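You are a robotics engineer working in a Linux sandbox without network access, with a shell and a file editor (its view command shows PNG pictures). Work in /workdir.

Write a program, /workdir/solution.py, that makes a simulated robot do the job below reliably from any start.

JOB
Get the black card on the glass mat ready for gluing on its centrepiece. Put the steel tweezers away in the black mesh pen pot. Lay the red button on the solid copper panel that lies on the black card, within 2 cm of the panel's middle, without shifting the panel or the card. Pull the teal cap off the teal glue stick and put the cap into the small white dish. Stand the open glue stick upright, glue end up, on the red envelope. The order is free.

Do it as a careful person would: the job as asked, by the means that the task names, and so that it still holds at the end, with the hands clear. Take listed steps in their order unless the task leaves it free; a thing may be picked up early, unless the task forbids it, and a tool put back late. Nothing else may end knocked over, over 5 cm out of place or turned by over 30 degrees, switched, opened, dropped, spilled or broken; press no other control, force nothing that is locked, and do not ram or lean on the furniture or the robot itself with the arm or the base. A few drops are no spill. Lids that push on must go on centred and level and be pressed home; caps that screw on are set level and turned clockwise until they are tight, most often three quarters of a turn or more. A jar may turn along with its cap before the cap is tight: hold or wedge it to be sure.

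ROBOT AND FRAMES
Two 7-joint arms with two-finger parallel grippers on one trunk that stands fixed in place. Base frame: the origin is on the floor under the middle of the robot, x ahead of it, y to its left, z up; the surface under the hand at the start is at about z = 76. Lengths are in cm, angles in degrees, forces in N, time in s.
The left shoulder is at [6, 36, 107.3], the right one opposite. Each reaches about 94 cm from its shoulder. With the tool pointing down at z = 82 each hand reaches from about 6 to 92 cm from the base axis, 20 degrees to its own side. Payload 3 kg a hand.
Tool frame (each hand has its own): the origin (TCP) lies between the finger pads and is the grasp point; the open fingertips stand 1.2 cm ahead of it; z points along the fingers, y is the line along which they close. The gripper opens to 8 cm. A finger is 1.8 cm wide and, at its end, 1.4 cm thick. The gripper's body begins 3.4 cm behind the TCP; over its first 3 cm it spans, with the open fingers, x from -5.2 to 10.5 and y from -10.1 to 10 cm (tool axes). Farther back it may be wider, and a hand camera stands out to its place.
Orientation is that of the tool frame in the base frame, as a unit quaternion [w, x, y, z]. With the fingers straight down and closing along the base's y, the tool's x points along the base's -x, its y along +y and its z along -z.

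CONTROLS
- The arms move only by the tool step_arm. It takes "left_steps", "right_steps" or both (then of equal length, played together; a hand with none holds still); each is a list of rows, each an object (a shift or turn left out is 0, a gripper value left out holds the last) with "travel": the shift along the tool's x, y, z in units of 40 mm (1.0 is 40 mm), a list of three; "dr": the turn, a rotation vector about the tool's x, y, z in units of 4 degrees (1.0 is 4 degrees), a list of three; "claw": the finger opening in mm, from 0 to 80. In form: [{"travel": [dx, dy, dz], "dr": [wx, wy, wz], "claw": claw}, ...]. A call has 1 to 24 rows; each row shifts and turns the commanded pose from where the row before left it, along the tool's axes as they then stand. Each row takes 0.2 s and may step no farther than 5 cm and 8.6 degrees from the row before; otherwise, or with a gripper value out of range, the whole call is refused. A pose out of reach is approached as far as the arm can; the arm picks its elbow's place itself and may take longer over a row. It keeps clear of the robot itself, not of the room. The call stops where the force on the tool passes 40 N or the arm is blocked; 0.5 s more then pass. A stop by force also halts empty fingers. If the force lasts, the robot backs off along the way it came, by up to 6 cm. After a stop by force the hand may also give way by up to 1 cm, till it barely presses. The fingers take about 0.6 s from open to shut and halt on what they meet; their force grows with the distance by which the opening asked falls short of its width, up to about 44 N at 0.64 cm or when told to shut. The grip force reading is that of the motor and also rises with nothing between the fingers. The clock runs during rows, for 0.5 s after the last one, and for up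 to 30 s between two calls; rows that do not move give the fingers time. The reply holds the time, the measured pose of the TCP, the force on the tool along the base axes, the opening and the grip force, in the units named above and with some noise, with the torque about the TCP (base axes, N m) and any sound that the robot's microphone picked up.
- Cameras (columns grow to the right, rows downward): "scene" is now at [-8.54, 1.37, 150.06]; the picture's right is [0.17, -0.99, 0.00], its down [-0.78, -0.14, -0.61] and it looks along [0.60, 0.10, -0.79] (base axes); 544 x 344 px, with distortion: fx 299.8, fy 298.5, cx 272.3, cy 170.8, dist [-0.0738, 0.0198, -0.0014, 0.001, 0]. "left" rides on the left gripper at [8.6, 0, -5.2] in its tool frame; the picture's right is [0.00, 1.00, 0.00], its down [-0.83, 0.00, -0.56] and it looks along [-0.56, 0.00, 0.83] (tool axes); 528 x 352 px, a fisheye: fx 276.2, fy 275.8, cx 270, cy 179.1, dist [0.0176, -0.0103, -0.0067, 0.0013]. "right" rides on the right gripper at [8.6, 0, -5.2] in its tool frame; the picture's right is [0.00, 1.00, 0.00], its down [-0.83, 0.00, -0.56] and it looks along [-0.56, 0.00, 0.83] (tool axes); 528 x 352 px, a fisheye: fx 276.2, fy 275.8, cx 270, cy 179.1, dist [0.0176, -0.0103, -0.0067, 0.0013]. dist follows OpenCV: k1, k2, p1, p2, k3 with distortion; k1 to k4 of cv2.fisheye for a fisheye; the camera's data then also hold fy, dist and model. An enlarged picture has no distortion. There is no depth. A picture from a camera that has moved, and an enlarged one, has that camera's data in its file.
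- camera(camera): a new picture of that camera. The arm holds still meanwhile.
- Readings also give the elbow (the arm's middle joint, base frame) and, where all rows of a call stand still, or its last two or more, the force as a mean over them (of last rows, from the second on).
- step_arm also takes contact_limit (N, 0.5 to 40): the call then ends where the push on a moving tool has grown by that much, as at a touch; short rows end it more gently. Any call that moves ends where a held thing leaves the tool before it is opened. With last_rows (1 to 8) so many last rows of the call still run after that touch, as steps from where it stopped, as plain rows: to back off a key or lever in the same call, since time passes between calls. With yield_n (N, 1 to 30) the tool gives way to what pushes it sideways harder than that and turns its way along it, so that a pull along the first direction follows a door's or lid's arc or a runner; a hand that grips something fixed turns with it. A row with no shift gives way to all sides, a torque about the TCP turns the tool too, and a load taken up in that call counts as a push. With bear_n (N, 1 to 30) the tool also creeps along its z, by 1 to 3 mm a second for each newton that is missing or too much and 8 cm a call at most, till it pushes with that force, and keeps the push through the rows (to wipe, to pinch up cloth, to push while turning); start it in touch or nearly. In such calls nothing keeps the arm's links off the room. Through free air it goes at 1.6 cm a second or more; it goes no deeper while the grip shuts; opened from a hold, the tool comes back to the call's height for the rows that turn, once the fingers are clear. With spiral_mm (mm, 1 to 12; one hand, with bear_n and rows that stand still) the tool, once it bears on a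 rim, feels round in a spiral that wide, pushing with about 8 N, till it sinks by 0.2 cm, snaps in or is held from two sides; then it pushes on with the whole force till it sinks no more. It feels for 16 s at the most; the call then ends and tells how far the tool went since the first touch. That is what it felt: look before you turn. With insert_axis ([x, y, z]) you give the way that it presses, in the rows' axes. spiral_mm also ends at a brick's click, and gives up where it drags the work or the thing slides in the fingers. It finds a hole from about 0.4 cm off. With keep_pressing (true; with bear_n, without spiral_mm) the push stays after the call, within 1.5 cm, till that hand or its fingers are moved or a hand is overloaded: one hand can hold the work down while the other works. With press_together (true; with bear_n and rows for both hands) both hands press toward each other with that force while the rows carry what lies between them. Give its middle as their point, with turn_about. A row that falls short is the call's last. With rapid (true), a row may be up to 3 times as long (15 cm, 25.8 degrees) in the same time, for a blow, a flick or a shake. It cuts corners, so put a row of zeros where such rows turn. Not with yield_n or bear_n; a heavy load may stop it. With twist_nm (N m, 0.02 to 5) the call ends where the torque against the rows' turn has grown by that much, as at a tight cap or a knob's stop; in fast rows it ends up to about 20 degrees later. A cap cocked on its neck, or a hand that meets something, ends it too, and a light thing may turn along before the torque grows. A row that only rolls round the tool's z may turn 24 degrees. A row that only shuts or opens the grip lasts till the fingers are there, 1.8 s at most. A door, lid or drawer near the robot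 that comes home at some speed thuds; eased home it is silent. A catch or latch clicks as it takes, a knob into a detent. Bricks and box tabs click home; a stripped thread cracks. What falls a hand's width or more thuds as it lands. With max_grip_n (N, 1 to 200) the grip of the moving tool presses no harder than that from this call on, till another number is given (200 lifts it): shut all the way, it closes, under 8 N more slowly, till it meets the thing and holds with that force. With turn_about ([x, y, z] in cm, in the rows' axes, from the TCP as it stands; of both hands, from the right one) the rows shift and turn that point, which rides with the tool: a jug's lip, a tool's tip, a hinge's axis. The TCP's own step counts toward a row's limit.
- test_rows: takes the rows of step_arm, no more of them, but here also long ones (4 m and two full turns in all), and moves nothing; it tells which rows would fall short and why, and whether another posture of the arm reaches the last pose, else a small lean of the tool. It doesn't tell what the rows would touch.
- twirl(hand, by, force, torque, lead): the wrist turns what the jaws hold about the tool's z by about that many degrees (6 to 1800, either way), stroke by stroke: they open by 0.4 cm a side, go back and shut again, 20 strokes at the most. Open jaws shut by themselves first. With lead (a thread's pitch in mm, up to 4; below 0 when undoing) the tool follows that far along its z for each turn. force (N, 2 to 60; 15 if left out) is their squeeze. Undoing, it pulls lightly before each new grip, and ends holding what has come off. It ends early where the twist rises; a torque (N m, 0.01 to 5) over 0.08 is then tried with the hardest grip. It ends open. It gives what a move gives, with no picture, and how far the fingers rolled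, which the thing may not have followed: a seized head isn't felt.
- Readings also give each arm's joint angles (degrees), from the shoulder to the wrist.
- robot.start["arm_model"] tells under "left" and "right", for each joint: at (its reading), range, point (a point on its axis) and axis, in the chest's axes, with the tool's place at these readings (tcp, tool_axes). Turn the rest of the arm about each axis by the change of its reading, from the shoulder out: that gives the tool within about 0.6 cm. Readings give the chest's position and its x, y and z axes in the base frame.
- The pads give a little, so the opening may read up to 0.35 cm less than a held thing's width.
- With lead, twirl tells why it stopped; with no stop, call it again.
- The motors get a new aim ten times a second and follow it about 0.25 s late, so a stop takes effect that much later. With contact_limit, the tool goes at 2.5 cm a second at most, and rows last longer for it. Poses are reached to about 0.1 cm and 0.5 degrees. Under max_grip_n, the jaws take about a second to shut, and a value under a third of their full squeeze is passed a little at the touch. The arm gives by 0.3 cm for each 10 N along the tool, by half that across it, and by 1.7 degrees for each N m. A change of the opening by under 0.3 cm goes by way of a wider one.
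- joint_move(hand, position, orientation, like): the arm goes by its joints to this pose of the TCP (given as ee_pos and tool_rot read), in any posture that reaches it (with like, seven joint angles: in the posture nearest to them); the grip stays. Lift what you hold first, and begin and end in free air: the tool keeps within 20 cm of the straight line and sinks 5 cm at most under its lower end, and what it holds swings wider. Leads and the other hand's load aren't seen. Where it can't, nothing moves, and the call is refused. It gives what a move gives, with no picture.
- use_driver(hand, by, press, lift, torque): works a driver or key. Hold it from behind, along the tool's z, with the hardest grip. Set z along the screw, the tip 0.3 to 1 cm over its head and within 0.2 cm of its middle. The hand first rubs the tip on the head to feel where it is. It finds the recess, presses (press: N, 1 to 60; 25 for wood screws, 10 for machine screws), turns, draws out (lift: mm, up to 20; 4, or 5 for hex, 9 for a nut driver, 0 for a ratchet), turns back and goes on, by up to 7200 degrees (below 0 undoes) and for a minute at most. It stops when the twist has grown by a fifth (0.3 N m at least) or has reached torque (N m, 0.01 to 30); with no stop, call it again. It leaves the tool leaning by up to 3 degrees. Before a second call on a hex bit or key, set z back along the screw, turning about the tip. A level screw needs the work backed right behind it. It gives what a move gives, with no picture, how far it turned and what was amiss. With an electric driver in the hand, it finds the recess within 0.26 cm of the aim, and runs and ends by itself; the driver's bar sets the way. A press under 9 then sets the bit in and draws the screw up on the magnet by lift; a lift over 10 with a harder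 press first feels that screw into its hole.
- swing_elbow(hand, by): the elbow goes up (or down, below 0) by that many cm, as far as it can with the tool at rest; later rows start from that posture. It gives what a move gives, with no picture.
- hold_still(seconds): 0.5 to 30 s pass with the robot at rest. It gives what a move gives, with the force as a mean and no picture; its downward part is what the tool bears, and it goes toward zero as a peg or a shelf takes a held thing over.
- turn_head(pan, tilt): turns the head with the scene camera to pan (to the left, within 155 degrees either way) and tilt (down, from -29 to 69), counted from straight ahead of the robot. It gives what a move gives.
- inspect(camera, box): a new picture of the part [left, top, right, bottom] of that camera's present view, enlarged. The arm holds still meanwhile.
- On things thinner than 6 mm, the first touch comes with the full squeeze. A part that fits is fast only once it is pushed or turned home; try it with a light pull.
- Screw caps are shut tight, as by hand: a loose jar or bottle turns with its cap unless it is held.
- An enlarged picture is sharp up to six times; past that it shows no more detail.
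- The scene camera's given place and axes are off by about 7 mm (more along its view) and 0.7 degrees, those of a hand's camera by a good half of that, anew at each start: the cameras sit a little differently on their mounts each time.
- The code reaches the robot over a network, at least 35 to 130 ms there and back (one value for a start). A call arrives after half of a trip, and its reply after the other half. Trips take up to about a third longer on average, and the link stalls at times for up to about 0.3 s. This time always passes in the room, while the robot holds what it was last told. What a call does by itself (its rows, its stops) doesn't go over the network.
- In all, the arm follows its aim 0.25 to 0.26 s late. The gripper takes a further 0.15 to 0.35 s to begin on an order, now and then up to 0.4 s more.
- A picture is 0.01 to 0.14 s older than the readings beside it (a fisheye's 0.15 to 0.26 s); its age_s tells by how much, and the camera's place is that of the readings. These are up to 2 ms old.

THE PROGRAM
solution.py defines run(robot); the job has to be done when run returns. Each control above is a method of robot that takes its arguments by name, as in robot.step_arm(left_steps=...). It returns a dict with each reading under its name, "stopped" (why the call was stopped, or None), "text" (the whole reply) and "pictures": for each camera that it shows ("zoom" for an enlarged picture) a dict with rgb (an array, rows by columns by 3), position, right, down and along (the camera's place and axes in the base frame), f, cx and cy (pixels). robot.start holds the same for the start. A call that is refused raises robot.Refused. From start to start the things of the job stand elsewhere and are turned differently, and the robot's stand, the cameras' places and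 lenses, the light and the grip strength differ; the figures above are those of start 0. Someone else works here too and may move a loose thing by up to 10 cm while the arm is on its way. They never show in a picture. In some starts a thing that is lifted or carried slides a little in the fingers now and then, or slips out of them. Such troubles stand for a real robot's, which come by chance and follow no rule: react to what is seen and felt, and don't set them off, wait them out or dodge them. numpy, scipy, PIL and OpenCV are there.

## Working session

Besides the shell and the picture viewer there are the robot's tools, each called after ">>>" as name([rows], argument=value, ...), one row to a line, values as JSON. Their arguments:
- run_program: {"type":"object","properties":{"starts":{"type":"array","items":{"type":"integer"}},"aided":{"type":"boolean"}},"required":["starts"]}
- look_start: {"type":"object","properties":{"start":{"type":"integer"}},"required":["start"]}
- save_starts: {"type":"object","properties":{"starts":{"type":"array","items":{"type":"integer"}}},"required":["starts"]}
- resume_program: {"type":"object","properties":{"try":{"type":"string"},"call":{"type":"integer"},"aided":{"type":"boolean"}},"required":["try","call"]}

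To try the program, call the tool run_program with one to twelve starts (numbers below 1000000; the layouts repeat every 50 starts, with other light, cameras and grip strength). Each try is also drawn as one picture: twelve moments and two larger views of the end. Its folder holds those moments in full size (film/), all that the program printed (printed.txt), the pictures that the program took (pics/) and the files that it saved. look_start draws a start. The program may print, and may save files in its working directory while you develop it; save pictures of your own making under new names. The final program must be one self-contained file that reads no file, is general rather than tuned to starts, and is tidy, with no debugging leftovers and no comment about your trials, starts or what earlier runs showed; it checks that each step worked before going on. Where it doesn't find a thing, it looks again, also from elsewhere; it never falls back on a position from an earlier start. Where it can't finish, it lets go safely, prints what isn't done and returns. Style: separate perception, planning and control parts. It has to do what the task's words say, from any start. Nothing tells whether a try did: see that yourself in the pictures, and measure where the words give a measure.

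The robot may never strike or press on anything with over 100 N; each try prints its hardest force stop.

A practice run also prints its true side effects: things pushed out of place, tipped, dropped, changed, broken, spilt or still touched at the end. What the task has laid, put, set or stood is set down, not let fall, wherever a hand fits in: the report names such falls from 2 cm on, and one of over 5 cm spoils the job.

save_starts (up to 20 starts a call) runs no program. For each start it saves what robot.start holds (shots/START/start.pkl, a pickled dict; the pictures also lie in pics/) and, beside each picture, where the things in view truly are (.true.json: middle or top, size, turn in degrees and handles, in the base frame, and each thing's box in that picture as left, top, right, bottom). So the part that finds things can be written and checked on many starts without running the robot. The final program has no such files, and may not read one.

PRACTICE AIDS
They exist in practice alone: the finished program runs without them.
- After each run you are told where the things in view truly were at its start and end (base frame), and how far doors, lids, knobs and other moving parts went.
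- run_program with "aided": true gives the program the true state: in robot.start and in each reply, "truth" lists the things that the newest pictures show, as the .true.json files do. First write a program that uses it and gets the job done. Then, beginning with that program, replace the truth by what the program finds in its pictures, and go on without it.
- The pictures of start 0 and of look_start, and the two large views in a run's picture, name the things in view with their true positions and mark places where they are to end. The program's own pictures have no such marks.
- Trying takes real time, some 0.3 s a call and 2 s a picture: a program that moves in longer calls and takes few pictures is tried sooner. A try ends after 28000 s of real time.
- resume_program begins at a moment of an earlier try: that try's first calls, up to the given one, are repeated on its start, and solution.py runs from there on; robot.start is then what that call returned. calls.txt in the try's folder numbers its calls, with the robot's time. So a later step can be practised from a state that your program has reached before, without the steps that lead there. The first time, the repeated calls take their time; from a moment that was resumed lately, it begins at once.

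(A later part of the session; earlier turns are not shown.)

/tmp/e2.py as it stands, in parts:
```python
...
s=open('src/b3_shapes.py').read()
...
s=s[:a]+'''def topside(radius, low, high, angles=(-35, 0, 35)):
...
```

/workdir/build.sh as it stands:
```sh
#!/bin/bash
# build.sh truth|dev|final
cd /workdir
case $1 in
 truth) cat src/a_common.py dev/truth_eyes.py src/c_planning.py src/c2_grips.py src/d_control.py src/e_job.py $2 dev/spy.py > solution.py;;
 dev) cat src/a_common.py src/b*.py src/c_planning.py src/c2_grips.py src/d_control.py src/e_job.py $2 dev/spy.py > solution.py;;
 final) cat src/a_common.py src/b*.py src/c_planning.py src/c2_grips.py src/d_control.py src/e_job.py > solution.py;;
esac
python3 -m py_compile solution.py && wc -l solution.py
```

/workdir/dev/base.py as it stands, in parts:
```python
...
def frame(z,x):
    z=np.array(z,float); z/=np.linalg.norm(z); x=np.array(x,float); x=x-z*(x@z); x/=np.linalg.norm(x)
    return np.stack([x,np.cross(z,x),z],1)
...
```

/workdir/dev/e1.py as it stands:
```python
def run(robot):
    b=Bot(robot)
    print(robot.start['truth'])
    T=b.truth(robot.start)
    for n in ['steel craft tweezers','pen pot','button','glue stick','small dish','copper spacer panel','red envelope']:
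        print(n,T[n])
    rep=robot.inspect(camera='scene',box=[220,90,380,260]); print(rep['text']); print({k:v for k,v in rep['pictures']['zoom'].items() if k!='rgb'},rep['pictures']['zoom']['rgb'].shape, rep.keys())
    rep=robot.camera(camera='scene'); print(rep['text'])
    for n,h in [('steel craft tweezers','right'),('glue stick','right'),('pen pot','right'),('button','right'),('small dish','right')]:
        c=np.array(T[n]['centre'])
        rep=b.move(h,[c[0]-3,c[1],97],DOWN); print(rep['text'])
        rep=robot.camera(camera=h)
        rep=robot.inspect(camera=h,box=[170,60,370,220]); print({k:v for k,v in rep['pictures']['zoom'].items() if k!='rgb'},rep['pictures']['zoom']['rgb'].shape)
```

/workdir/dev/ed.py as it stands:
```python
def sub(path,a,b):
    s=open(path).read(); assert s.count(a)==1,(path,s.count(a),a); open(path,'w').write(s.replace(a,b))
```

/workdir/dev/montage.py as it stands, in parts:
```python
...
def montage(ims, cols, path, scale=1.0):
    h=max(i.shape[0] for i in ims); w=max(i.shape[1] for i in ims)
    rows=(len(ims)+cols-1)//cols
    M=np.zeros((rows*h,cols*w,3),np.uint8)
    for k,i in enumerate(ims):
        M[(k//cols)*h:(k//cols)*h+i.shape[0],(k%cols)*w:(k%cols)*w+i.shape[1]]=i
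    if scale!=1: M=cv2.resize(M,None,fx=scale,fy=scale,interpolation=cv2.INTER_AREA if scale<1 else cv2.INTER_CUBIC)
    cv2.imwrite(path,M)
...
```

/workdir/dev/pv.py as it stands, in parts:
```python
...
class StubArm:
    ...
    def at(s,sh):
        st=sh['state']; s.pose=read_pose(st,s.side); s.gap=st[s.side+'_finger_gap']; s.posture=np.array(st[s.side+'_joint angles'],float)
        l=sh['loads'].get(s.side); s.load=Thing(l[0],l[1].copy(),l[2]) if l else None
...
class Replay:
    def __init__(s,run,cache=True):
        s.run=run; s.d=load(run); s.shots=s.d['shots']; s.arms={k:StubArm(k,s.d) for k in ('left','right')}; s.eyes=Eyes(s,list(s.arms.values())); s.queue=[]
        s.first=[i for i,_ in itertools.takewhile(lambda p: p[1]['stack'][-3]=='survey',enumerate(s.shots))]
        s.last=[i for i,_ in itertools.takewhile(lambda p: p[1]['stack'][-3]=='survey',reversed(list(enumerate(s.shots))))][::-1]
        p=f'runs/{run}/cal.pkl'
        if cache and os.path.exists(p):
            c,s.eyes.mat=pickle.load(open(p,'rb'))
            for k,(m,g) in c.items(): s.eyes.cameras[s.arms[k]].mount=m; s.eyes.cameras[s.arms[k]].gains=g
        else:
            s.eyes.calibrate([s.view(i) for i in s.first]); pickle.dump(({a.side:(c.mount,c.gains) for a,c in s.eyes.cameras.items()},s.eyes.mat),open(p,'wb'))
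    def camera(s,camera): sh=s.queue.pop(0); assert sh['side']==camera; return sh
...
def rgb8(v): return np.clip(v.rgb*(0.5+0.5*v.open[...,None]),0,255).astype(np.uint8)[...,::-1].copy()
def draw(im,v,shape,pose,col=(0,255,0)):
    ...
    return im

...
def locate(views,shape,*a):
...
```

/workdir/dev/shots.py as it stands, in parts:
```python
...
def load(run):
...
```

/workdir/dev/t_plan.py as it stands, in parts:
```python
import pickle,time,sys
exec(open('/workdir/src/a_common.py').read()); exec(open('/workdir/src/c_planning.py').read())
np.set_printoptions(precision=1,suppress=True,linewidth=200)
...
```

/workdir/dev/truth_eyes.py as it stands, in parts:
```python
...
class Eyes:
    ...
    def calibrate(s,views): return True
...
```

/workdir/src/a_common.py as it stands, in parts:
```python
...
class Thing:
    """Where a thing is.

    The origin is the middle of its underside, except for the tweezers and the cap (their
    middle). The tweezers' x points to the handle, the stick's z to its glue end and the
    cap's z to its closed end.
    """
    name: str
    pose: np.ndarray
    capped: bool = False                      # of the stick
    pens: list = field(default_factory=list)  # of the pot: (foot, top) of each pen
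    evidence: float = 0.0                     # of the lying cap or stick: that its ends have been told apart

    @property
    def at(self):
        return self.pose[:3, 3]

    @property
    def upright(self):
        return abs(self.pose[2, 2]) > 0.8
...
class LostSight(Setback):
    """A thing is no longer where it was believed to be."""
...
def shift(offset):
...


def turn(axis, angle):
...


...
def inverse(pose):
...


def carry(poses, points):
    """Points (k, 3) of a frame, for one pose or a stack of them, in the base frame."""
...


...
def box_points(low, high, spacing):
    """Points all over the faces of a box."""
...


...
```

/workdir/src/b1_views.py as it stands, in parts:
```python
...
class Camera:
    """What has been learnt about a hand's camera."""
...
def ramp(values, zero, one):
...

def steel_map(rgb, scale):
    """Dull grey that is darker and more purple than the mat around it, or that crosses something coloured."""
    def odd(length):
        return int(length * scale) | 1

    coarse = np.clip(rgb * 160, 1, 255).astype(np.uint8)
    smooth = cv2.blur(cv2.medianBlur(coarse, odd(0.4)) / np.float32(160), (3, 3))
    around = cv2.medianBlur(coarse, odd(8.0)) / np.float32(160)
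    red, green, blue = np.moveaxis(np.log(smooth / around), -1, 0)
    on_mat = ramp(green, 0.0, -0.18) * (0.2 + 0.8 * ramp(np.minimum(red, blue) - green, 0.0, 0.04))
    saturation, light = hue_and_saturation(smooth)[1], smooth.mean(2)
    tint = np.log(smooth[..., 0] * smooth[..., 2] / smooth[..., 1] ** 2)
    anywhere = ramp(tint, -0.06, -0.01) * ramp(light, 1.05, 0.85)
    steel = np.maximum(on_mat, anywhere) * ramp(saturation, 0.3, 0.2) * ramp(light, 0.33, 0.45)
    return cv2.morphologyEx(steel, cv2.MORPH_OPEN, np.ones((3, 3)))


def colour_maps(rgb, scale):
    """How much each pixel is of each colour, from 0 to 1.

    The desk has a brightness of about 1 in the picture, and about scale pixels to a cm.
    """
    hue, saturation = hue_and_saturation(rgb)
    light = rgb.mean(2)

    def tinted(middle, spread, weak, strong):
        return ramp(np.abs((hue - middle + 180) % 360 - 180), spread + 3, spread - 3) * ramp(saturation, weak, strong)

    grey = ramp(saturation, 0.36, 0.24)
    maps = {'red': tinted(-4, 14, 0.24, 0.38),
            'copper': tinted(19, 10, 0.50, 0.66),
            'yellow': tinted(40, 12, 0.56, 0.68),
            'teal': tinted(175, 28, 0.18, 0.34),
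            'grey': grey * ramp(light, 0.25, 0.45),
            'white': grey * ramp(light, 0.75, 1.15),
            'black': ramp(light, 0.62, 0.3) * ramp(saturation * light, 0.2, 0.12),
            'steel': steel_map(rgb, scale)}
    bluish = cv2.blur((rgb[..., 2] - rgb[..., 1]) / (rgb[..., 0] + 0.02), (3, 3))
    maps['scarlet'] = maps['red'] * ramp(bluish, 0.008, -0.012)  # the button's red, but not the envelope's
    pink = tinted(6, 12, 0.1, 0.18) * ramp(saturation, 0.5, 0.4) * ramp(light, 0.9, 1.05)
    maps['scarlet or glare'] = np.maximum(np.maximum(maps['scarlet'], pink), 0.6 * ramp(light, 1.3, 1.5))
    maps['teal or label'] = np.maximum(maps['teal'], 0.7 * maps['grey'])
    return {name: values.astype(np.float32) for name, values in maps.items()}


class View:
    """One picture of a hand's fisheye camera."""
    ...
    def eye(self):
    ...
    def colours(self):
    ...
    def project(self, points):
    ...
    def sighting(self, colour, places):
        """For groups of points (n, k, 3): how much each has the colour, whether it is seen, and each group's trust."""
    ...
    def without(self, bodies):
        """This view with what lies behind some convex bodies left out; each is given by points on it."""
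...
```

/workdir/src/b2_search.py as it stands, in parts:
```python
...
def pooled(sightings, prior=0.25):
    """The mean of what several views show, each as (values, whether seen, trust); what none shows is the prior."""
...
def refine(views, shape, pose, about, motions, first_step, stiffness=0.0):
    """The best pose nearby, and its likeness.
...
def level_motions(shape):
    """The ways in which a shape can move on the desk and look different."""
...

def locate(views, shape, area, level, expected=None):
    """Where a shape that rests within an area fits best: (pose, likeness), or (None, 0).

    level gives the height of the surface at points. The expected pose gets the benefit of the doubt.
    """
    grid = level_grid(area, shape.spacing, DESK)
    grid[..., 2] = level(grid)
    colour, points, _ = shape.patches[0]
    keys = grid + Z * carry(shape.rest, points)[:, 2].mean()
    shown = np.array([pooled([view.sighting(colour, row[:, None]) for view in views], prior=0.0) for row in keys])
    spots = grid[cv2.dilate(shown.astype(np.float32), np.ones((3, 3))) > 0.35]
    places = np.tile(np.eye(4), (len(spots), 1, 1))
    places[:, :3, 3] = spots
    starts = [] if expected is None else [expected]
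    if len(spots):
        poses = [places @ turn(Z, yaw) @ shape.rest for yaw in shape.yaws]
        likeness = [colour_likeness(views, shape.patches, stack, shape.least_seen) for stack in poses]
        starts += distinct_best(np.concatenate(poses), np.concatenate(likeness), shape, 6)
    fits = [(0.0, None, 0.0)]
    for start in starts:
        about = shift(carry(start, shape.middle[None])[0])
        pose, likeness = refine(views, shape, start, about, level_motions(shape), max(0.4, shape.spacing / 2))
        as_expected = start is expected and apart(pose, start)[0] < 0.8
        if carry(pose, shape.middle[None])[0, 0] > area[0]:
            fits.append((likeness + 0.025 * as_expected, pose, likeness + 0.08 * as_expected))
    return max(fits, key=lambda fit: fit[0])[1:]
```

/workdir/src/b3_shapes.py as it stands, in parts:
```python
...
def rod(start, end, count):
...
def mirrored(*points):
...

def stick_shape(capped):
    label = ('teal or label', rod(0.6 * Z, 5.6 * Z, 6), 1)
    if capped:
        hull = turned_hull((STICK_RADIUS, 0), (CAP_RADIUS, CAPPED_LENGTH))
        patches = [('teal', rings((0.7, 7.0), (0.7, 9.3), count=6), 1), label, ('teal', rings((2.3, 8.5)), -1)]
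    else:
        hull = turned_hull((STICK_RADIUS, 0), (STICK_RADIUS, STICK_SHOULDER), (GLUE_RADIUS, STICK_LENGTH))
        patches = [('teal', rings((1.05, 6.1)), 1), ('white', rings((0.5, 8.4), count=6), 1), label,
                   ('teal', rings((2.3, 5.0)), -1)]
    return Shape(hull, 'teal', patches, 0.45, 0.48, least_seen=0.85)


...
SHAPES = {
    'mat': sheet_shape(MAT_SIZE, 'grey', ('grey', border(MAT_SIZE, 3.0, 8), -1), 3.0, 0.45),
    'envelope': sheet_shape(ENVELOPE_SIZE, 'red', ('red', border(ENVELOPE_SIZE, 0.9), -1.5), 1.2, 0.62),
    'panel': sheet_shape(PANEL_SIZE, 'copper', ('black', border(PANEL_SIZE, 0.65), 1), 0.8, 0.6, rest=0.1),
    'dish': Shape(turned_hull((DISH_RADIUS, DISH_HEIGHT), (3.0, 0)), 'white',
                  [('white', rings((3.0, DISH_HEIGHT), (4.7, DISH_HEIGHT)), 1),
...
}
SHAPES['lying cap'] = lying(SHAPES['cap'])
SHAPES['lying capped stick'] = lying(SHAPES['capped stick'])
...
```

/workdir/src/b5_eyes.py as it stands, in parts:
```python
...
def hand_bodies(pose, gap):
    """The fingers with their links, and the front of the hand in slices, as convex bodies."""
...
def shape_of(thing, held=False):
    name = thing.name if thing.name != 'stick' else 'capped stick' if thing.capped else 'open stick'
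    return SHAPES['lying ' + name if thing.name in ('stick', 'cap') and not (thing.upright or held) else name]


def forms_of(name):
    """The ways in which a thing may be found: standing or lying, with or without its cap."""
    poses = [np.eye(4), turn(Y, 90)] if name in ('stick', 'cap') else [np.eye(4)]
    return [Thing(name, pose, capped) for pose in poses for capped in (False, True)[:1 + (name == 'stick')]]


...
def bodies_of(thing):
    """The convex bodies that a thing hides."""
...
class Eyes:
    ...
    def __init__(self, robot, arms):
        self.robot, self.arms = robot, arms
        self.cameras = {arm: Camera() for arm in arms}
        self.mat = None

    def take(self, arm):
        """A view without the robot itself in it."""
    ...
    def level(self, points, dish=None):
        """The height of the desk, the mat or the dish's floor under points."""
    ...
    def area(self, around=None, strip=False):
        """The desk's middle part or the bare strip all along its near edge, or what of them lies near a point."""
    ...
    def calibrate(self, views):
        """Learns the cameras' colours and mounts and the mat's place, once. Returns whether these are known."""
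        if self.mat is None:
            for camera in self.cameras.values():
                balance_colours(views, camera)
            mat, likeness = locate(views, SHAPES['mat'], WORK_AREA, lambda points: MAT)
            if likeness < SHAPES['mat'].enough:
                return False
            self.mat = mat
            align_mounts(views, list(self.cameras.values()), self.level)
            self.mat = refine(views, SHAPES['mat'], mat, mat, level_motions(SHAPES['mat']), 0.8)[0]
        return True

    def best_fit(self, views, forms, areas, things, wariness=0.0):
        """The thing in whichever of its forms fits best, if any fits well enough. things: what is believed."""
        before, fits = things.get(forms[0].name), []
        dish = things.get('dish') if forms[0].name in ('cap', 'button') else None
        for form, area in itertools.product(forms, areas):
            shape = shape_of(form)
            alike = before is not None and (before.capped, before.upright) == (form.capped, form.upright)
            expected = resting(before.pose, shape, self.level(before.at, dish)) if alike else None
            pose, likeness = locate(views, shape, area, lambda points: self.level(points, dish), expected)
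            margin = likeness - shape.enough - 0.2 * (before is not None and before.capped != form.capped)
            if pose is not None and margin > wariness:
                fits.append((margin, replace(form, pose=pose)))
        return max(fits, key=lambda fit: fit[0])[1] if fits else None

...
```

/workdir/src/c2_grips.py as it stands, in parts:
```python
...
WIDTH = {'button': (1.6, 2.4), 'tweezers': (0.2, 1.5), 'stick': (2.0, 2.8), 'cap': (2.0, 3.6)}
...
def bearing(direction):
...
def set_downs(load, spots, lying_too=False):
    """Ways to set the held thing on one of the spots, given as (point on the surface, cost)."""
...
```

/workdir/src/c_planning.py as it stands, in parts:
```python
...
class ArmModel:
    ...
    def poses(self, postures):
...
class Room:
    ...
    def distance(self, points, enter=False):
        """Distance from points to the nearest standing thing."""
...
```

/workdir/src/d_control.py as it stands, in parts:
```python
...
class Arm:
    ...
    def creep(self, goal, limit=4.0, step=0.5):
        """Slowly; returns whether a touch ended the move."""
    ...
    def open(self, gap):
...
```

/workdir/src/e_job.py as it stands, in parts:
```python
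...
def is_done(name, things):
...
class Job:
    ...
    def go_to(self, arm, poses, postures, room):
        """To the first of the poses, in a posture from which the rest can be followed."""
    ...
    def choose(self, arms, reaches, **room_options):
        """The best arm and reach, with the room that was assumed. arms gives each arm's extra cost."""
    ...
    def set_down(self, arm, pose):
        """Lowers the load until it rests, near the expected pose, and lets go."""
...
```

View /workdir/runs/050_start618/film.png

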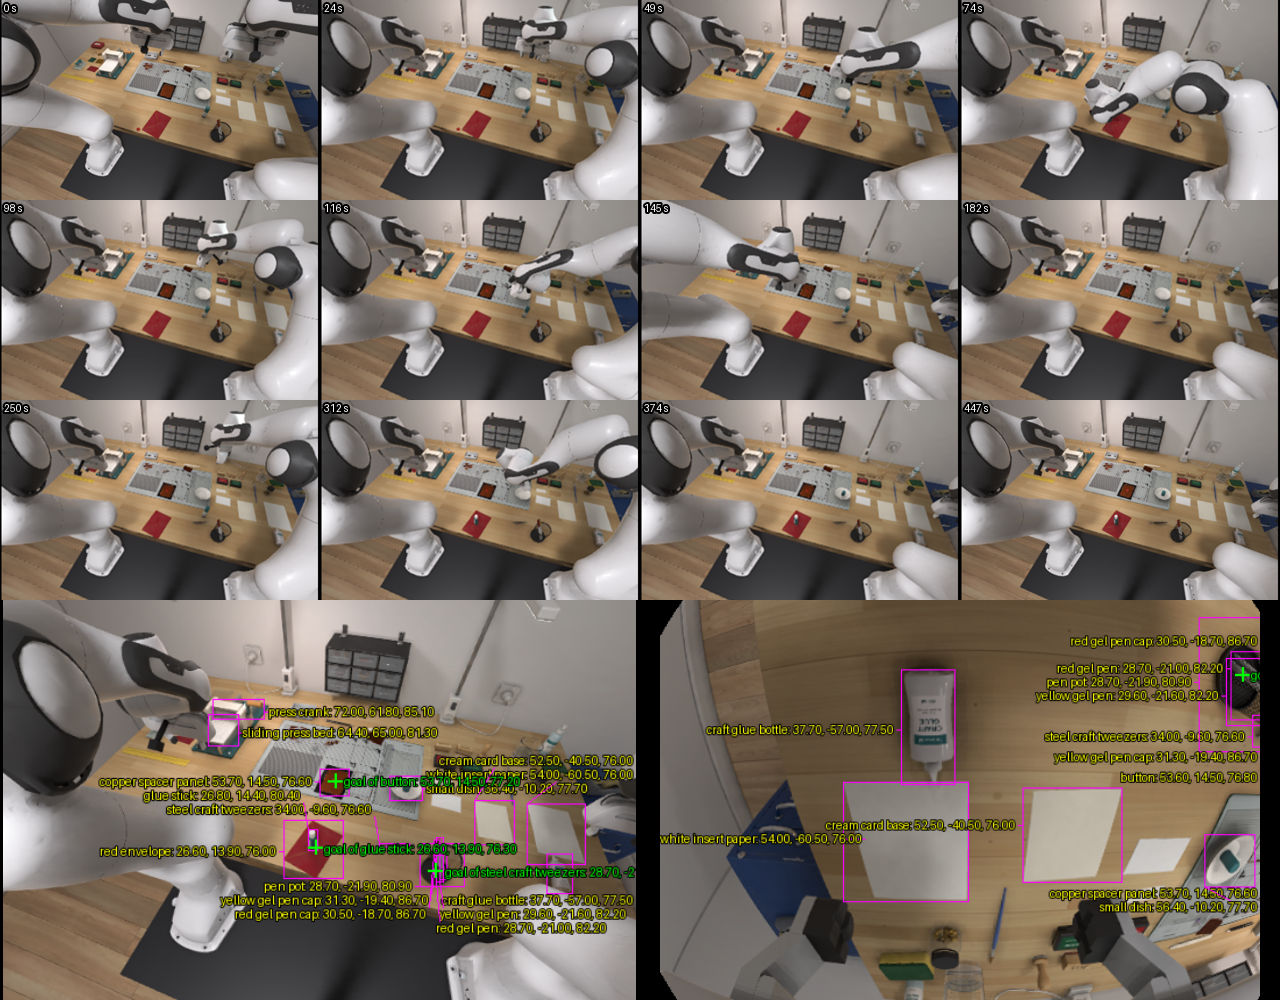

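```bash
cd /workdir && cat runs/050_start618/pics/116_right.json; cat > dev/pp.py <<'E'
# offline harness on the pics/ folder of an unaided try
from pv import *
import json
from PIL import Image
class Pics:
    def __init__(s,run):
        s.run=run; s.files=sorted(f for f in glob.glob(f'runs/{run}/pics/*.png') if 'scene' not in f and '/000_' not in f)
        s.cams={k:Camera() for k in ('left','right')}; s.eyes=Eyes(None,[]); s.eyes.cameras=s.cams
        s.nums=[int(os.path.basename(f)[:3]) for f in s.files]
        p=f'runs/{run}/cal.pkl'
        if os.path.exists(p):
            c,s.eyes.mat=pickle.load(open(p,'rb'))
            for k,(m,g) in c.items(): s.cams[k].mount=m; s.cams[k].gains=g
        else:
            s.eyes.calibrate([s.view(n) for n in s.nums[:7]]); pickle.dump(({k:(c.mount,c.gains) for k,c in s.cams.items()},s.eyes.mat),open(p,'wb'))
    def view(s,n,gap=8.0):
        f=s.files[s.nums.index(n)]; d=json.load(open(f[:-4]+'.json')); side='left' if 'left' in f else 'right'
        d={k:(np.array(v) if isinstance(v,list) else v) for k,v in d.items()}; d['rgb']=np.array(Image.open(f).convert('RGB'))
        v=View(d,s.cams[side])
        cam=frame(np.array([8.6,0,-5.2]),np.array([-0.56,0,0.83]),Y)
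        return v.without(hand_bodies(v.given@inverse(cam),gap))
E
cat > dev/t70.py <<'E'
from pp import *
P=Pics('050_start618'); at=np.array([34.0,-9.6,76.6]); ims=[]
for n in P.nums:
    if n<99 or n>154: continue
    v=P.view(n); p=v.project(at[None])[0].astype(int)
    if not(40<p[0]<490 and 20<p[1]<330) or v.open[p[1],p[0]]==0: continue
    print(n,round(v.distance(at),1))
    if v.distance(at)>45: continue
    x0,y0=min(max(0,p[0]-80),528-160),min(max(0,p[1]-70),352-140)
    a=rgb8(v)[y0:y0+140,x0:x0+160]; b=(np.dstack([v.colours['steel']]*3)*255).astype(np.uint8)[y0:y0+140,x0:x0+160]
    ims+= [cv2.resize(a,None,fx=2,fy=2,interpolation=cv2.INTER_CUBIC),cv2.resize(b,None,fx=2,fy=2)]
montage(ims,4,'view/a.png',1.0)
for ns in ([99,102,105,111,114,116,119],[n for n in P.nums if 99<=n<=152]):
    views=[P.view(n) for n in ns]
    r=locate(views,SHAPES['tweezers'],P.eyes.area(),P.eyes.level); print(None if r[0] is None else r[0][:3,3],r[1])
E
dev/py dev/t70.py
```

```text
{"position": [27.38, -8.0, 104.26], "right": [0.0008, 1.0, -0.0025], "down": [0.8277, 0.0007, 0.5613], "along": [0.5612, -0.0025, -0.8277], "f": 276.2, "cx": 270.0, "cy": 179.1, "fy": 275.8, "dist": [0.0176, -0.0103, -0.0067, 0.0013], "model": "fisheye", "age_s": 0.237}105 46.6
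116 28.6
119 34.8
123 53.0
126 64.9
128 52.0
139 29.8
144 41.8
152 28.5
154 22.3
[53.97  0.46 76.78] 0.4028880204349937
[75.41 -3.65 76.78] 0.33884713134282585
```

View /workdir/view/a.png

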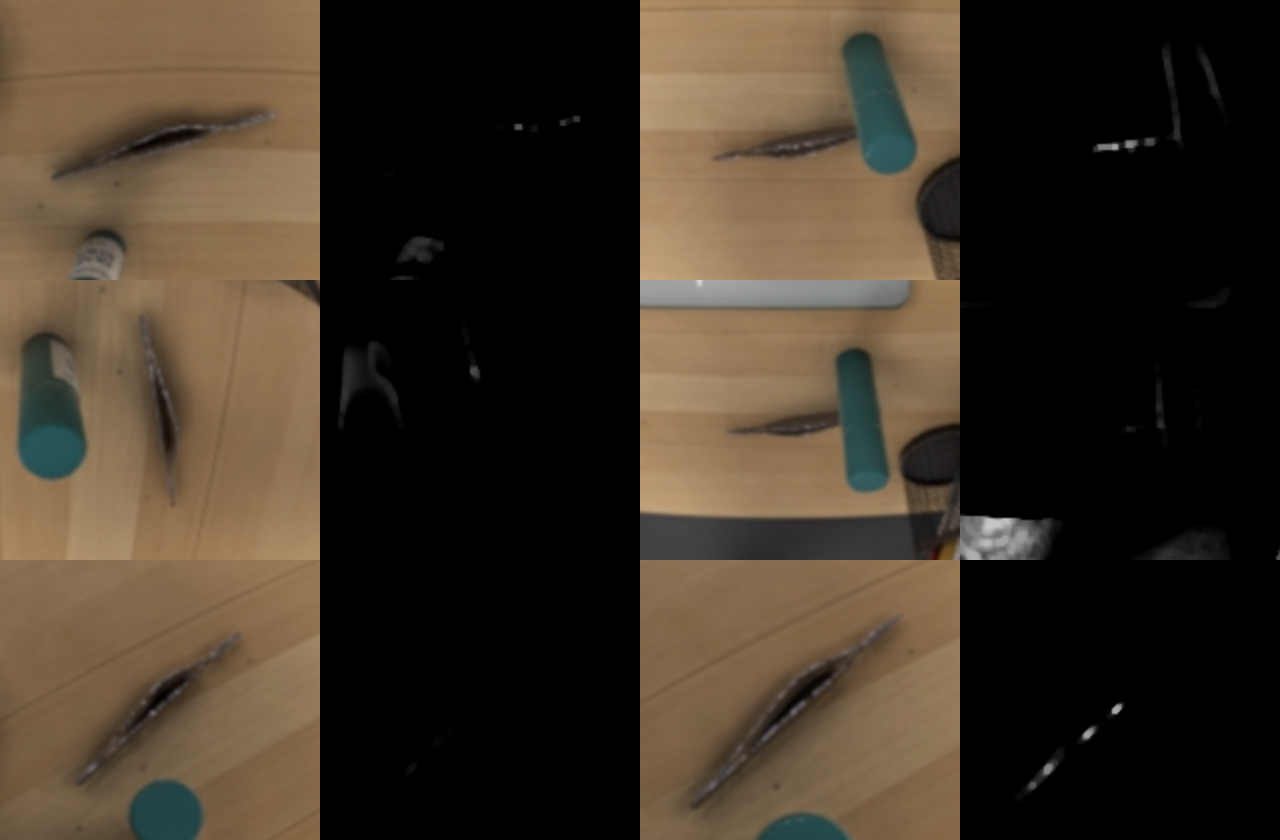

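```bash
cd /workdir && python3 - <<'E'
import sys; sys.path.insert(0,'dev')
from ed import sub
sub('src/a_common.py',"""    capped: bool = False                      # of the stick
""","""    capped: bool = False                      # of the stick
    on_edge: bool = False                     # of the tweezers: on the edges of their legs; their z still points up
""")
sub('src/b1_views.py','''def steel_map(rgb, scale):
    """Dull grey that is darker and more purple than the mat around it, or that crosses something coloured."""
    def odd(length):
        return int(length * scale) | 1

    coarse = np.clip(rgb * 160, 1, 255).astype(np.uint8)
    smooth = cv2.blur(cv2.medianBlur(coarse, odd(0.4)) / np.float32(160), (3, 3))
    around = cv2.medianBlur(coarse, odd(8.0)) / np.float32(160)
    red,''','''def local_median(rgb, width):
    return cv2.medianBlur(np.clip(rgb * 160, 1, 255).astype(np.uint8), int(width) | 1) / np.float32(160)


def steel_map(smooth, around):
    """Dull grey that is darker and more purple than the mat around it, or that crosses something coloured."""
    red,''')
sub('src/b1_views.py',"""    light = rgb.mean(2)

    def tinted""","""    light, around = rgb.mean(2), local_median(rgb, 8.0 * scale)

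    def tinted""")
sub('src/b1_views.py',"""            'steel': steel_map(rgb, scale)}
""","""            'steel': steel_map(cv2.blur(local_median(rgb, 0.4 * scale), (3, 3)), around)}
    dimmer = ramp(rgb[..., 0] / around[..., 0], 0.88, 0.72) * ramp(saturation * light, 0.36, 0.26)
    maps['dark line'] = cv2.dilate(dimmer, np.ones((3, 3)))
""")
sub('src/b3_shapes.py','''def stick_shape(capped):''','''def on_edge(tweezers):
    """Tweezers that stand on the edges of their legs show little more than the dark slot between these."""
    lines = [('dark line', rod((low, 0, 0.35), (high, 0, 0.35), 5), 1) for low, high in ((-1.5, 2), (-5.4, -3), (3, 5.5))]
    slot = ('black', rod((-0.8, 0, 0.35), (1.4, 0, 0.35), 4), 1)
    beside = [('dark line', rod((-5.5, side * 0.7, 0), (5.5, side * 1.3, 0), 8), -1.3) for side in (-1, 1)]
    beyond = [('dark line', rod((way * 6.6, 0, 0.2), (way * 7.6, 0, 0.2), 3), -1) for way in (-1, 1)]
    return replace(tweezers, hull=carry(shift(0.35 * Z) @ turn(X, 90), tweezers.hull), colour='dark line',
                   patches=lines + [slot] + beside + beyond, spacing=0.35)


def stick_shape(capped):''')
sub('src/b3_shapes.py',"""SHAPES['lying cap'] =""","""SHAPES['tweezers on edge'] = on_edge(SHAPES['tweezers'])
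SHAPES['lying cap'] =""")
E
cat > dev/t71.py <<'E'
from pp import *
P=Pics('050_start618'); at=np.array([34.0,-9.6,76.6]); ims=[]; S=SHAPES['tweezers on edge']
for ns in ([99,102,105,111,114,116,119],[n for n in P.nums if 99<=n<=148],[203,205,208,214,216,218,221],[152],[154]):
    views=[P.view(n) for n in ns]
    st=locate(views,SHAPES['capped stick'],P.eyes.area(),P.eyes.level)
    if st[1]>0.5: views=[v.without(bodies_of(Thing('stick',st[0],True))) for v in views]
    t=time.process_time()
    r=locate(views,S,P.eyes.area(at if len(ns)==1 else None),P.eyes.level); print(None if r[0] is None else (r[0][:3,3],bearing(-r[0][:3,0])),r[1],time.process_time()-t)
    if len(ns)==1 or ns[0]==99 and len(ns)==7:
        v=views[-2 if len(ns)>1 else 0]
        ims+=[draw(rgb8(v),v,S,r[0]) if r[0] is not None else rgb8(v),(np.dstack([v.colours['dark line']]*3)*255).astype(np.uint8)]
montage(ims,2,'view/a.png',1.2)
E
dev/py dev/t71.py
```

```text
(array([55.52,  9.76, 76.78]), np.float64(0.4975437851464773)) 0.6593395090742687 20.885999665
(array([47.39, 15.3 , 76.78]), np.float64(-97.96070056234376)) 0.6367086967154192 47.59797499599999
(array([60.07, 14.15, 76.78]), np.float64(83.0343870079492)) 0.6656579878476627 23.09733664400001
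(array([33.85, -9.37, 76.28]), np.float64(104.48771892573244)) 0.6715956232301943 0.602442883000009
(array([33.86, -9.36, 76.28]), np.float64(103.99017514058595)) 0.6772385012987 0.6152072430000004
```

View /workdir/view/a.png

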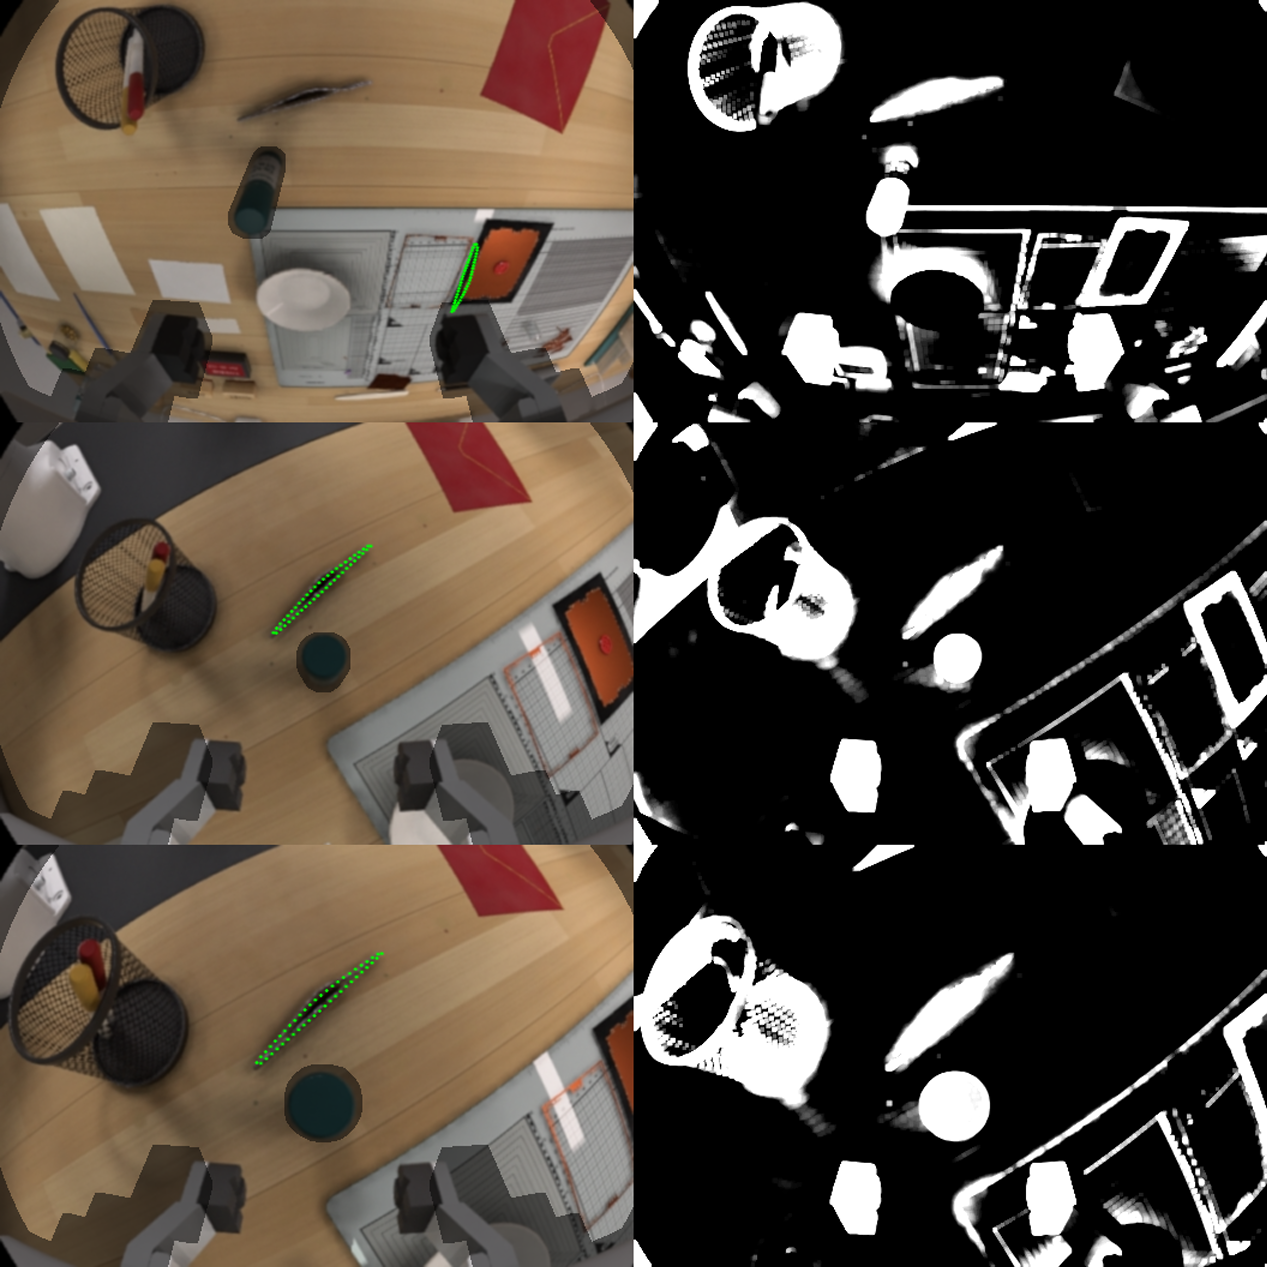

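```bash
cd /workdir && python3 - <<'E'
import sys; sys.path.insert(0,'dev')
from ed import sub
sub('src/b2_search.py','''def locate(views, shape, area, level, expected=None):
    """Where a shape that rests within an area fits best: (pose, likeness), or (None, 0).

    level gives the height of the surface at points. The expected pose gets the benefit of the doubt.
    """
''','''def spread_of(views, colour, grid):
    """For a grid of points: whether the views show the colour at or next to each."""
    shown = [pooled([view.sighting(colour, row[:, None]) for view in views], prior=0.0) for row in grid]
    return cv2.dilate(np.array(shown, np.float32), np.ones((3, 3))) > 0.35


def locate(views, shape, area, level, expected=None, without_it=()):
    """Where a shape that rests within an area fits best: (pose, likeness), or (None, 0).

    level gives the height of the surface at points. The expected pose gets the benefit of the doubt.
    without_it: earlier views; what has its colour in them is something else.
    """
''')
sub('src/b2_search.py','''    shown = np.array([pooled([view.sighting(colour, row[:, None]) for view in views], prior=0.0) for row in keys])
    spots = grid[cv2.dilate(shown.astype(np.float32), np.ones((3, 3))) > 0.35]
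''','''    spots = grid[spread_of(views, colour, keys) & (~spread_of(without_it, colour, keys) if without_it else True)]
''')
sub('src/b5_eyes.py','''    name = thing.name if thing.name != 'stick' else 'capped stick' if thing.capped else 'open stick'
''','''    if thing.on_edge:
        return SHAPES['tweezers on edge']
    name = thing.name if thing.name != 'stick' else 'capped stick' if thing.capped else 'open stick'
''')
sub('src/b5_eyes.py','''    """The ways in which a thing may be found: standing or lying, with or without its cap."""
''','''    """The ways in which a thing may be found: flat or on edge, standing or lying, with or without its cap."""
    if name == 'tweezers':
        return [Thing(name, np.eye(4), on_edge=on_edge) for on_edge in (False, True)]
''')
sub('src/b5_eyes.py','''        self.mat = None
''','''        self.mat = None
        self.first_views = []
''')
sub('src/b5_eyes.py','''            self.mat = mat
''','''            self.mat, self.first_views = mat, list(views)
''')
sub('src/b5_eyes.py','''            pose, likeness = locate(views, shape, area, lambda points: self.level(points, dish), expected)
''','''            earlier = self.first_views if form.on_edge else ()  # tweezers get on edge only by a fall
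            pose, likeness = locate(views, shape, area, lambda points: self.level(points, dish), expected, earlier)
''')
sub('src/b3_shapes.py','def on_edge(tweezers):','def edgewise(tweezers):')
sub('src/b3_shapes.py',"on_edge(SHAPES","edgewise(SHAPES")
sub('src/b3_shapes.py','''    lines = [('dark line', rod((low, 0, 0.35), (high, 0, 0.35), 5), 1) for low, high in ((-1.5, 2), (-5.4, -3), (3, 5.5))]
    slot = ('black', rod((-0.8, 0, 0.35), (1.4, 0, 0.35), 4), 1)
    beside = [('dark line', rod((-5.5, side * 0.7, 0), (5.5, side * 1.3, 0), 8), -1.3) for side in (-1, 1)]
    beyond = [('dark line', rod((way * 6.6, 0, 0.2), (way * 7.6, 0, 0.2), 3), -1) for way in (-1, 1)]
    return replace(tweezers, hull=carry(shift(0.35 * Z) @ turn(X, 90), tweezers.hull), colour='dark line',
                   patches=lines + [slot] + beside + beyond, spacing=0.35)
''','''    axis = 0.35 * Z
    along = [(colour, rod(axis + low * X, axis + high * X, 5), weight) for colour, low, high, weight in (
        ('dark line', -1.5, 2.0, 1), ('dark line', -5.4, -3.0, 1), ('dark line', 3.0, 5.5, 1), ('black', -1.2, 1.4, 1),
        ('dark line', -7.6, -6.6, -1), ('dark line', 6.6, 7.6, -1))]
    beside = mirrored((-5.5, 0.7, 0), (-3.5, 1.1, 0), (-1.5, 1.7, 0), (1, 1.8, 0), (3.5, 1.5, 0), (5.5, 1.1, 0))
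    return replace(tweezers, hull=carry(shift(axis) @ turn(X, 90), tweezers.hull), colour='dark line',
                   patches=along + [('dark line', beside, -1.3)], spacing=0.35, enough=0.55)
''')
E
cat > dev/t71.py <<'E'
from pp import *
P=Pics('050_start618'); at=np.array([34.0,-9.6,76.6]); ims=[]; S=SHAPES['tweezers on edge']
first=[P.view(n) for n in P.nums[:7]]
for ns in ([99,102,105,111,114,116,119],[n for n in P.nums if 99<=n<=148],[203,205,208,214,216,218,221],[152],[154]):
    views=[P.view(n) for n in ns]
    for nm,key in (('pot','pot'),('stick','capped stick')):
        st=locate(views,SHAPES[key],P.eyes.area(),P.eyes.level)
        if st[1]>0.5: views=[v.without(bodies_of(Thing(nm,st[0],True))) for v in views]
    t=time.process_time()
    r=locate(views,S,P.eyes.area(at if len(ns)==1 else None),P.eyes.level,None,first); print(None if r[0] is None else (r[0][:3,3],bearing(-r[0][:3,0])),r[1],time.process_time()-t)
    if r[0] is not None:
        print('  patches',[round(float(pooled([v.sighting(c,carry(r[0][None],p)) for v in views])[0]),2) for c,p,w in S.patches], 'reversed',refine(views,S,r[0]@turn(Z,180),shift(r[0][:3,3]),level_motions(S),0.4)[1])
E
dev/py dev/t71.py; sed -n 70,82p runs/050_start618/calls.txt
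```

```text
(array([33.85, -9.57, 76.28]), np.float64(104.98526271087893)) 0.7431390042559767 3.148032085
  patches [0.99, 0.99, 0.98, 0.81, 0.01, 0.04, 0.1] reversed 0.73633037058617
(array([33.85, -9.57, 76.28]), np.float64(104.98526271087893)) 0.7368068045407745 11.145777497000001
  patches [0.99, 0.99, 0.99, 0.86, 0.01, 0.04, 0.17] reversed 0.7306780379699926
(array([33.94, -9.66, 76.28]), np.float64(103.49263135543946)) 0.7440517393675405 4.406408180000003
  patches [0.99, 0.99, 0.99, 0.82, 0.01, 0.03, 0.12] reversed 0.7300864364144147
(array([33.9 , -9.52, 76.28]), np.float64(104.48771892573244)) 0.7577321910245847 0.27536796400000085
  patches [0.97, 0.97, 0.94, 0.97, 0.01, 0.01, 0.03] reversed 0.7409506553622665
(array([33.85, -9.47, 76.28]), np.float64(104.48771892573244)) 0.7695761079713485 0.3036675080000002
  patches [0.97, 0.92, 0.96, 0.97, 0.01, 0.01, 0.02] reversed 0.7425401434356785
70 133.0 s joint_move
71 134.7 s joint_move
72 136.1 s joint_move
73 137.5 s joint_move
74 138.9 s joint_move
75 140.2 s joint_move
76 141.6 s step_arm
77 143.5 s joint_move
78 143.8 s camera
79 145.4 s joint_move
80 145.8 s camera
81 148.7 s joint_move
82 151.6 s joint_move
```

```bash
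cd /workdir && cat > dev/edge2.py <<'E'

# ---- dev: carry on-edge tweezers to several places, then go on with the tweezers only
class _End(Exception): pass
_ww,_sd,_w,_co,_cal=Job.wants_work,Job.set_down,Job.work,Job.carry_on,Eyes.calibrate
_spots=[(56,30,76.5),(26,14,76.03),(62,4,76.5),(40,8,76.0),(68,-6,76.5),(50,34,76.5)]
Job.wants_work=lambda s,name: name=='tweezers' and _ww(s,name)
def _calib(s,views):
    new=s.mat is None; ok=_cal(s,views)
    if new:
        t=[t for t in s.robot.r.camera(camera='scene')['truth'] if 'steel craft' in t['name']]+[sh['truth']['steel craft tweezers'] for sh in s.robot.shots if 'steel craft tweezers' in sh['truth']]
        t=t[-1]; print('!! true',t['centre'],t['yaw'],t['tilt'])
        body=carry(shift(t['centre'])@turn(Z,t['yaw']),box_points((-7,-1.5,-.6),(7,1.5,.6),5))
        s.first_views=[v.without([body]) for v in s.first_views]
    return ok
Eyes.calibrate=_calib
WIDTH['tweezers']=(0.05,1.5)
def _carry(s,arm):
    print('!! gap',arm.gap,arm.load.on_edge)
    if _spots and arm.load.on_edge:
        spot=np.array(_spots.pop(0),float)
        ways=[replace(r,cost=r.cost+s.chance.uniform(0,2)) for r in set_downs(arm.load,[(spot,0.0)]) if r.cost==0]
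        _, reach, room = s.choose({arm: 0.0}, ways)
        s.go_to(arm, reach.poses, reach.postures, room)
        arm.creep(reach.poses[1]); s.set_down(arm, reach.poses[2])
        print('!! laid'); raise LostSight('dev')
    _co(s,arm)
def _c2(s,arm):
    try: _carry(s,arm)
    finally: s.setbacks=0
Job.carry_on=_c2
MOST_PICKS=20
_pk=Job.pick
def _pick(s,name):
    s.setbacks=0; _pk(s,name)
Job.pick=_pick
def _set(s,arm,pose):
    n=arm.load.name; _sd(s,arm,pose)
    if is_done('tweezers',s.things): raise _End
def _work(s):
    try: _w(s)
    except _End: pass
Job.set_down,Job.work,Job.finish=_set,_work,lambda s:None
E
./build.sh dev dev/edge2.py
```

```text
2247 solution.py
```

>>> resume_program(try="050_start618", call=76, aided=true)

```text
start 618: the program ran to its end; ended at 1648 s after 717 calls; force stops 0; side effects: none; picture: runs/051_start618/film.png
truly, at the start (base frame, cm): steel craft tweezers middle [71.6, -7.2, 76.8], turned -122.0 degrees; pen pot middle [28.7, -21.8, 80.9], turned 52.0 degrees; button middle [19.8, 23.3, 76.2], turned 145.0 degrees; copper spacer panel middle [53.7, 14.5, 76.6], turned -93.0 degrees; glue stick middle [40.0, -13.0, 80.3], turned -90.0 degrees; small dish middle [56.4, -10.2, 77.7], turned -97.0 degrees; red envelope middle [26.6, 13.9, 76.0], turned -14.0 degrees; yellow gel pen cap middle [31.3, -19.3, 86.8], turned 52.0 degrees; glue stick cap middle [40.0, -13.0, 84.1], turned -90.0 degrees; red gel pen cap middle [30.5, -18.7, 86.7], turned 52.0 degrees; black card panel middle [53.7, 14.7, 76.5], turned -94.0 degrees; clear glue cap middle [67.7, 26.1, 78.1], turned -90.0 degrees; copper art deco frame middle [54.6, 4.6, 76.5], turned -95.0 degrees; glass craft mat middle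 [64.1, 14.7, 76.2], turned -90.0 degrees; yellow gel pen middle [29.6, -21.6, 82.3], turned 52.0 degrees; red gel pen middle [28.7, -20.9, 82.3], turned 52.0 degrees
truly, at the end (base frame, cm): steel craft tweezers middle [62.2, 4.0, 77.1], turned -63.0 degrees; pen pot middle [28.7, -21.9, 80.9], turned 51.0 degrees; button middle [53.8, 14.6, 76.8], turned 122.0 degrees; copper spacer panel middle [53.9, 14.6, 76.6], turned -93.0 degrees; glue stick middle [40.1, -12.9, 80.3], turned -90.0 degrees; small dish middle [56.4, -10.2, 77.7], turned -97.0 degrees; red envelope middle [26.6, 13.9, 76.0], turned -14.0 degrees; glue stick cap middle [40.1, -12.9, 84.1], turned -90.0 degrees; yellow gel pen cap middle [31.3, -19.4, 86.7], turned 51.0 degrees; red gel pen cap middle [30.5, -18.7, 86.7], turned 52.0 degrees; copper art deco frame middle [54.5, 4.6, 76.5], turned -95.0 degrees; yellow gel pen middle [29.6, -21.6, 82.2], turned 51.0 degrees; red gel pen middle [28.7, -21.0, 82.2], turned 52.0 degrees; tweezer leg middle [62.3, 4.5, 77.1], turned to -0.0 degrees (shut 0.0, open 4.0); white background panel middle [56.5, -25.0, 76.0], turned -92.0 degrees; black card panel middle [53.9, 14.8, 76.5], turned -94.0 degrees
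truly, parts that move: sliding press bed slides from 0 (shut) to 170 (open) mm: 0 at the start, 0 to 0 on the way, 0 at the end; press crank turns from 0 (shut) to 360 (open) degrees: 0 at the start, 0 to 0 on the way, 0 at the end; tweezer leg turns from 0 (shut) to 4 (open) degrees: -0 at the start, -0 to 4 on the way, -0 at the end
look: tweezers seen [47.04 15.24 76.78] true [62.2, 4.0, 77.1]; tweezers turn off [-0.02 -1.    0.  ] yaw -63.0
[552] ~~ look: tweezers seen [47.01 15.19 76.78] true [62.2, 4.0, 77.1]; tweezers turn off [-0.03 -1.    0.  ] yaw -63.0
[557] setback: missed the tweezers
[579] ~~ survey: tweezers seen [47.19 15.14 76.78] true [62.2, 4.0, 77.1]; tweezers turn off [-0.02 -1.    0.  ] yaw -63.0
[582] ~~ look: tweezers seen [47.05 15.14 76.78] true [62.2, 4.0, 77.1]; tweezers turn off [-0.03 -1.    0.  ] yaw -63.0
[584] ~~ look: tweezers seen [47.05 15.14 76.78] true [62.2, 4.0, 77.1]; tweezers turn off [-0.03 -1.    0.  ] yaw -63.0
[589] setback: missed the tweezers
[611] ~~ survey: tweezers seen [47.25 15.14 76.78] true [62.2, 4.0, 77.1]; tweezers turn off [ 0.01 -1.    0.  ] yaw -63.0
[615] ~~ look: tweezers seen [47.05 15.24 76.78] true [62.2, 4.0, 77.1]; tweezers turn off [-0.03 -1.    0.  ] yaw -63.0
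[617] ~~ look: tweezers seen [47.05 15.24 76.78] true [62.2, 4.0, 77.1]; tweezers turn off [-0.03 -1.    0.  ] yaw -63.0
[622] setback: missed the tweezers
[644] ~~ survey: tweezers seen [47.44 15.13 76.78] true [62.2, 4.0, 77.1]; tweezers turn off [ 0.06 -1.    0.  ] yaw -63.0
[647] ~~ look: tweezers seen [47.42 16.44 76.78] true [62.2, 4.0, 77.1]; tweezers turn off [-0.16 -0.99  0.  ] yaw -63.0
[647] things have changed on the way to the tweezers; planning anew
[649] ~~ look: tweezers seen [47.41 16.89 76.78] true [62.2, 4.0, 77.1]; tweezers turn off [-0.15 -0.99  0.  ] yaw -63.0
[651] ~~ look: tweezers seen [47.26 15.74 76.78] true [62.2, 4.0, 77.1]; tweezers turn off [ 0. -1.  0.] yaw -63.0
[651] things have changed on the way to the tweezers; planning anew
[654] ~~ look: tweezers seen [47.01 15.19 76.78] true [62.2, 4.0, 77.1]; tweezers turn off [-0.03 -1.    0.  ] yaw -63.0
[656] ~~ look: tweezers seen [47.05 14.79 76.78] true [62.2, 4.0, 77.1]; tweezers turn off [-0.03 -1.    0.  ] yaw -63.0
[661] setback: missed the tweezers
[683] ~~ survey: tweezers seen [47.25 15.24 76.78] true [62.2, 4.0, 77.1]; tweezers turn off [ 0.01 -1.    0.  ] yaw -63.0
[687] ~~ look: tweezers seen [47.01 15.24 76.78] true [62.2, 4.0, 77.1]; tweezers turn off [-0.03 -1.    0.  ] yaw -63.0
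[689] ~~ look: tweezers seen [47.09 15.24 76.78] true [62.2, 4.0, 77.1]; tweezers turn off [-0.02 -1.    0.  ] yaw -63.0
[694] setback: missed the tweezers
[716] ~~ survey: tweezers seen [47.24 15.19 76.78] true [62.2, 4.0, 77.1]; tweezers turn off [ 0.02 -1.    0.  ] yaw -63.0
[716] cpu 259.5
```

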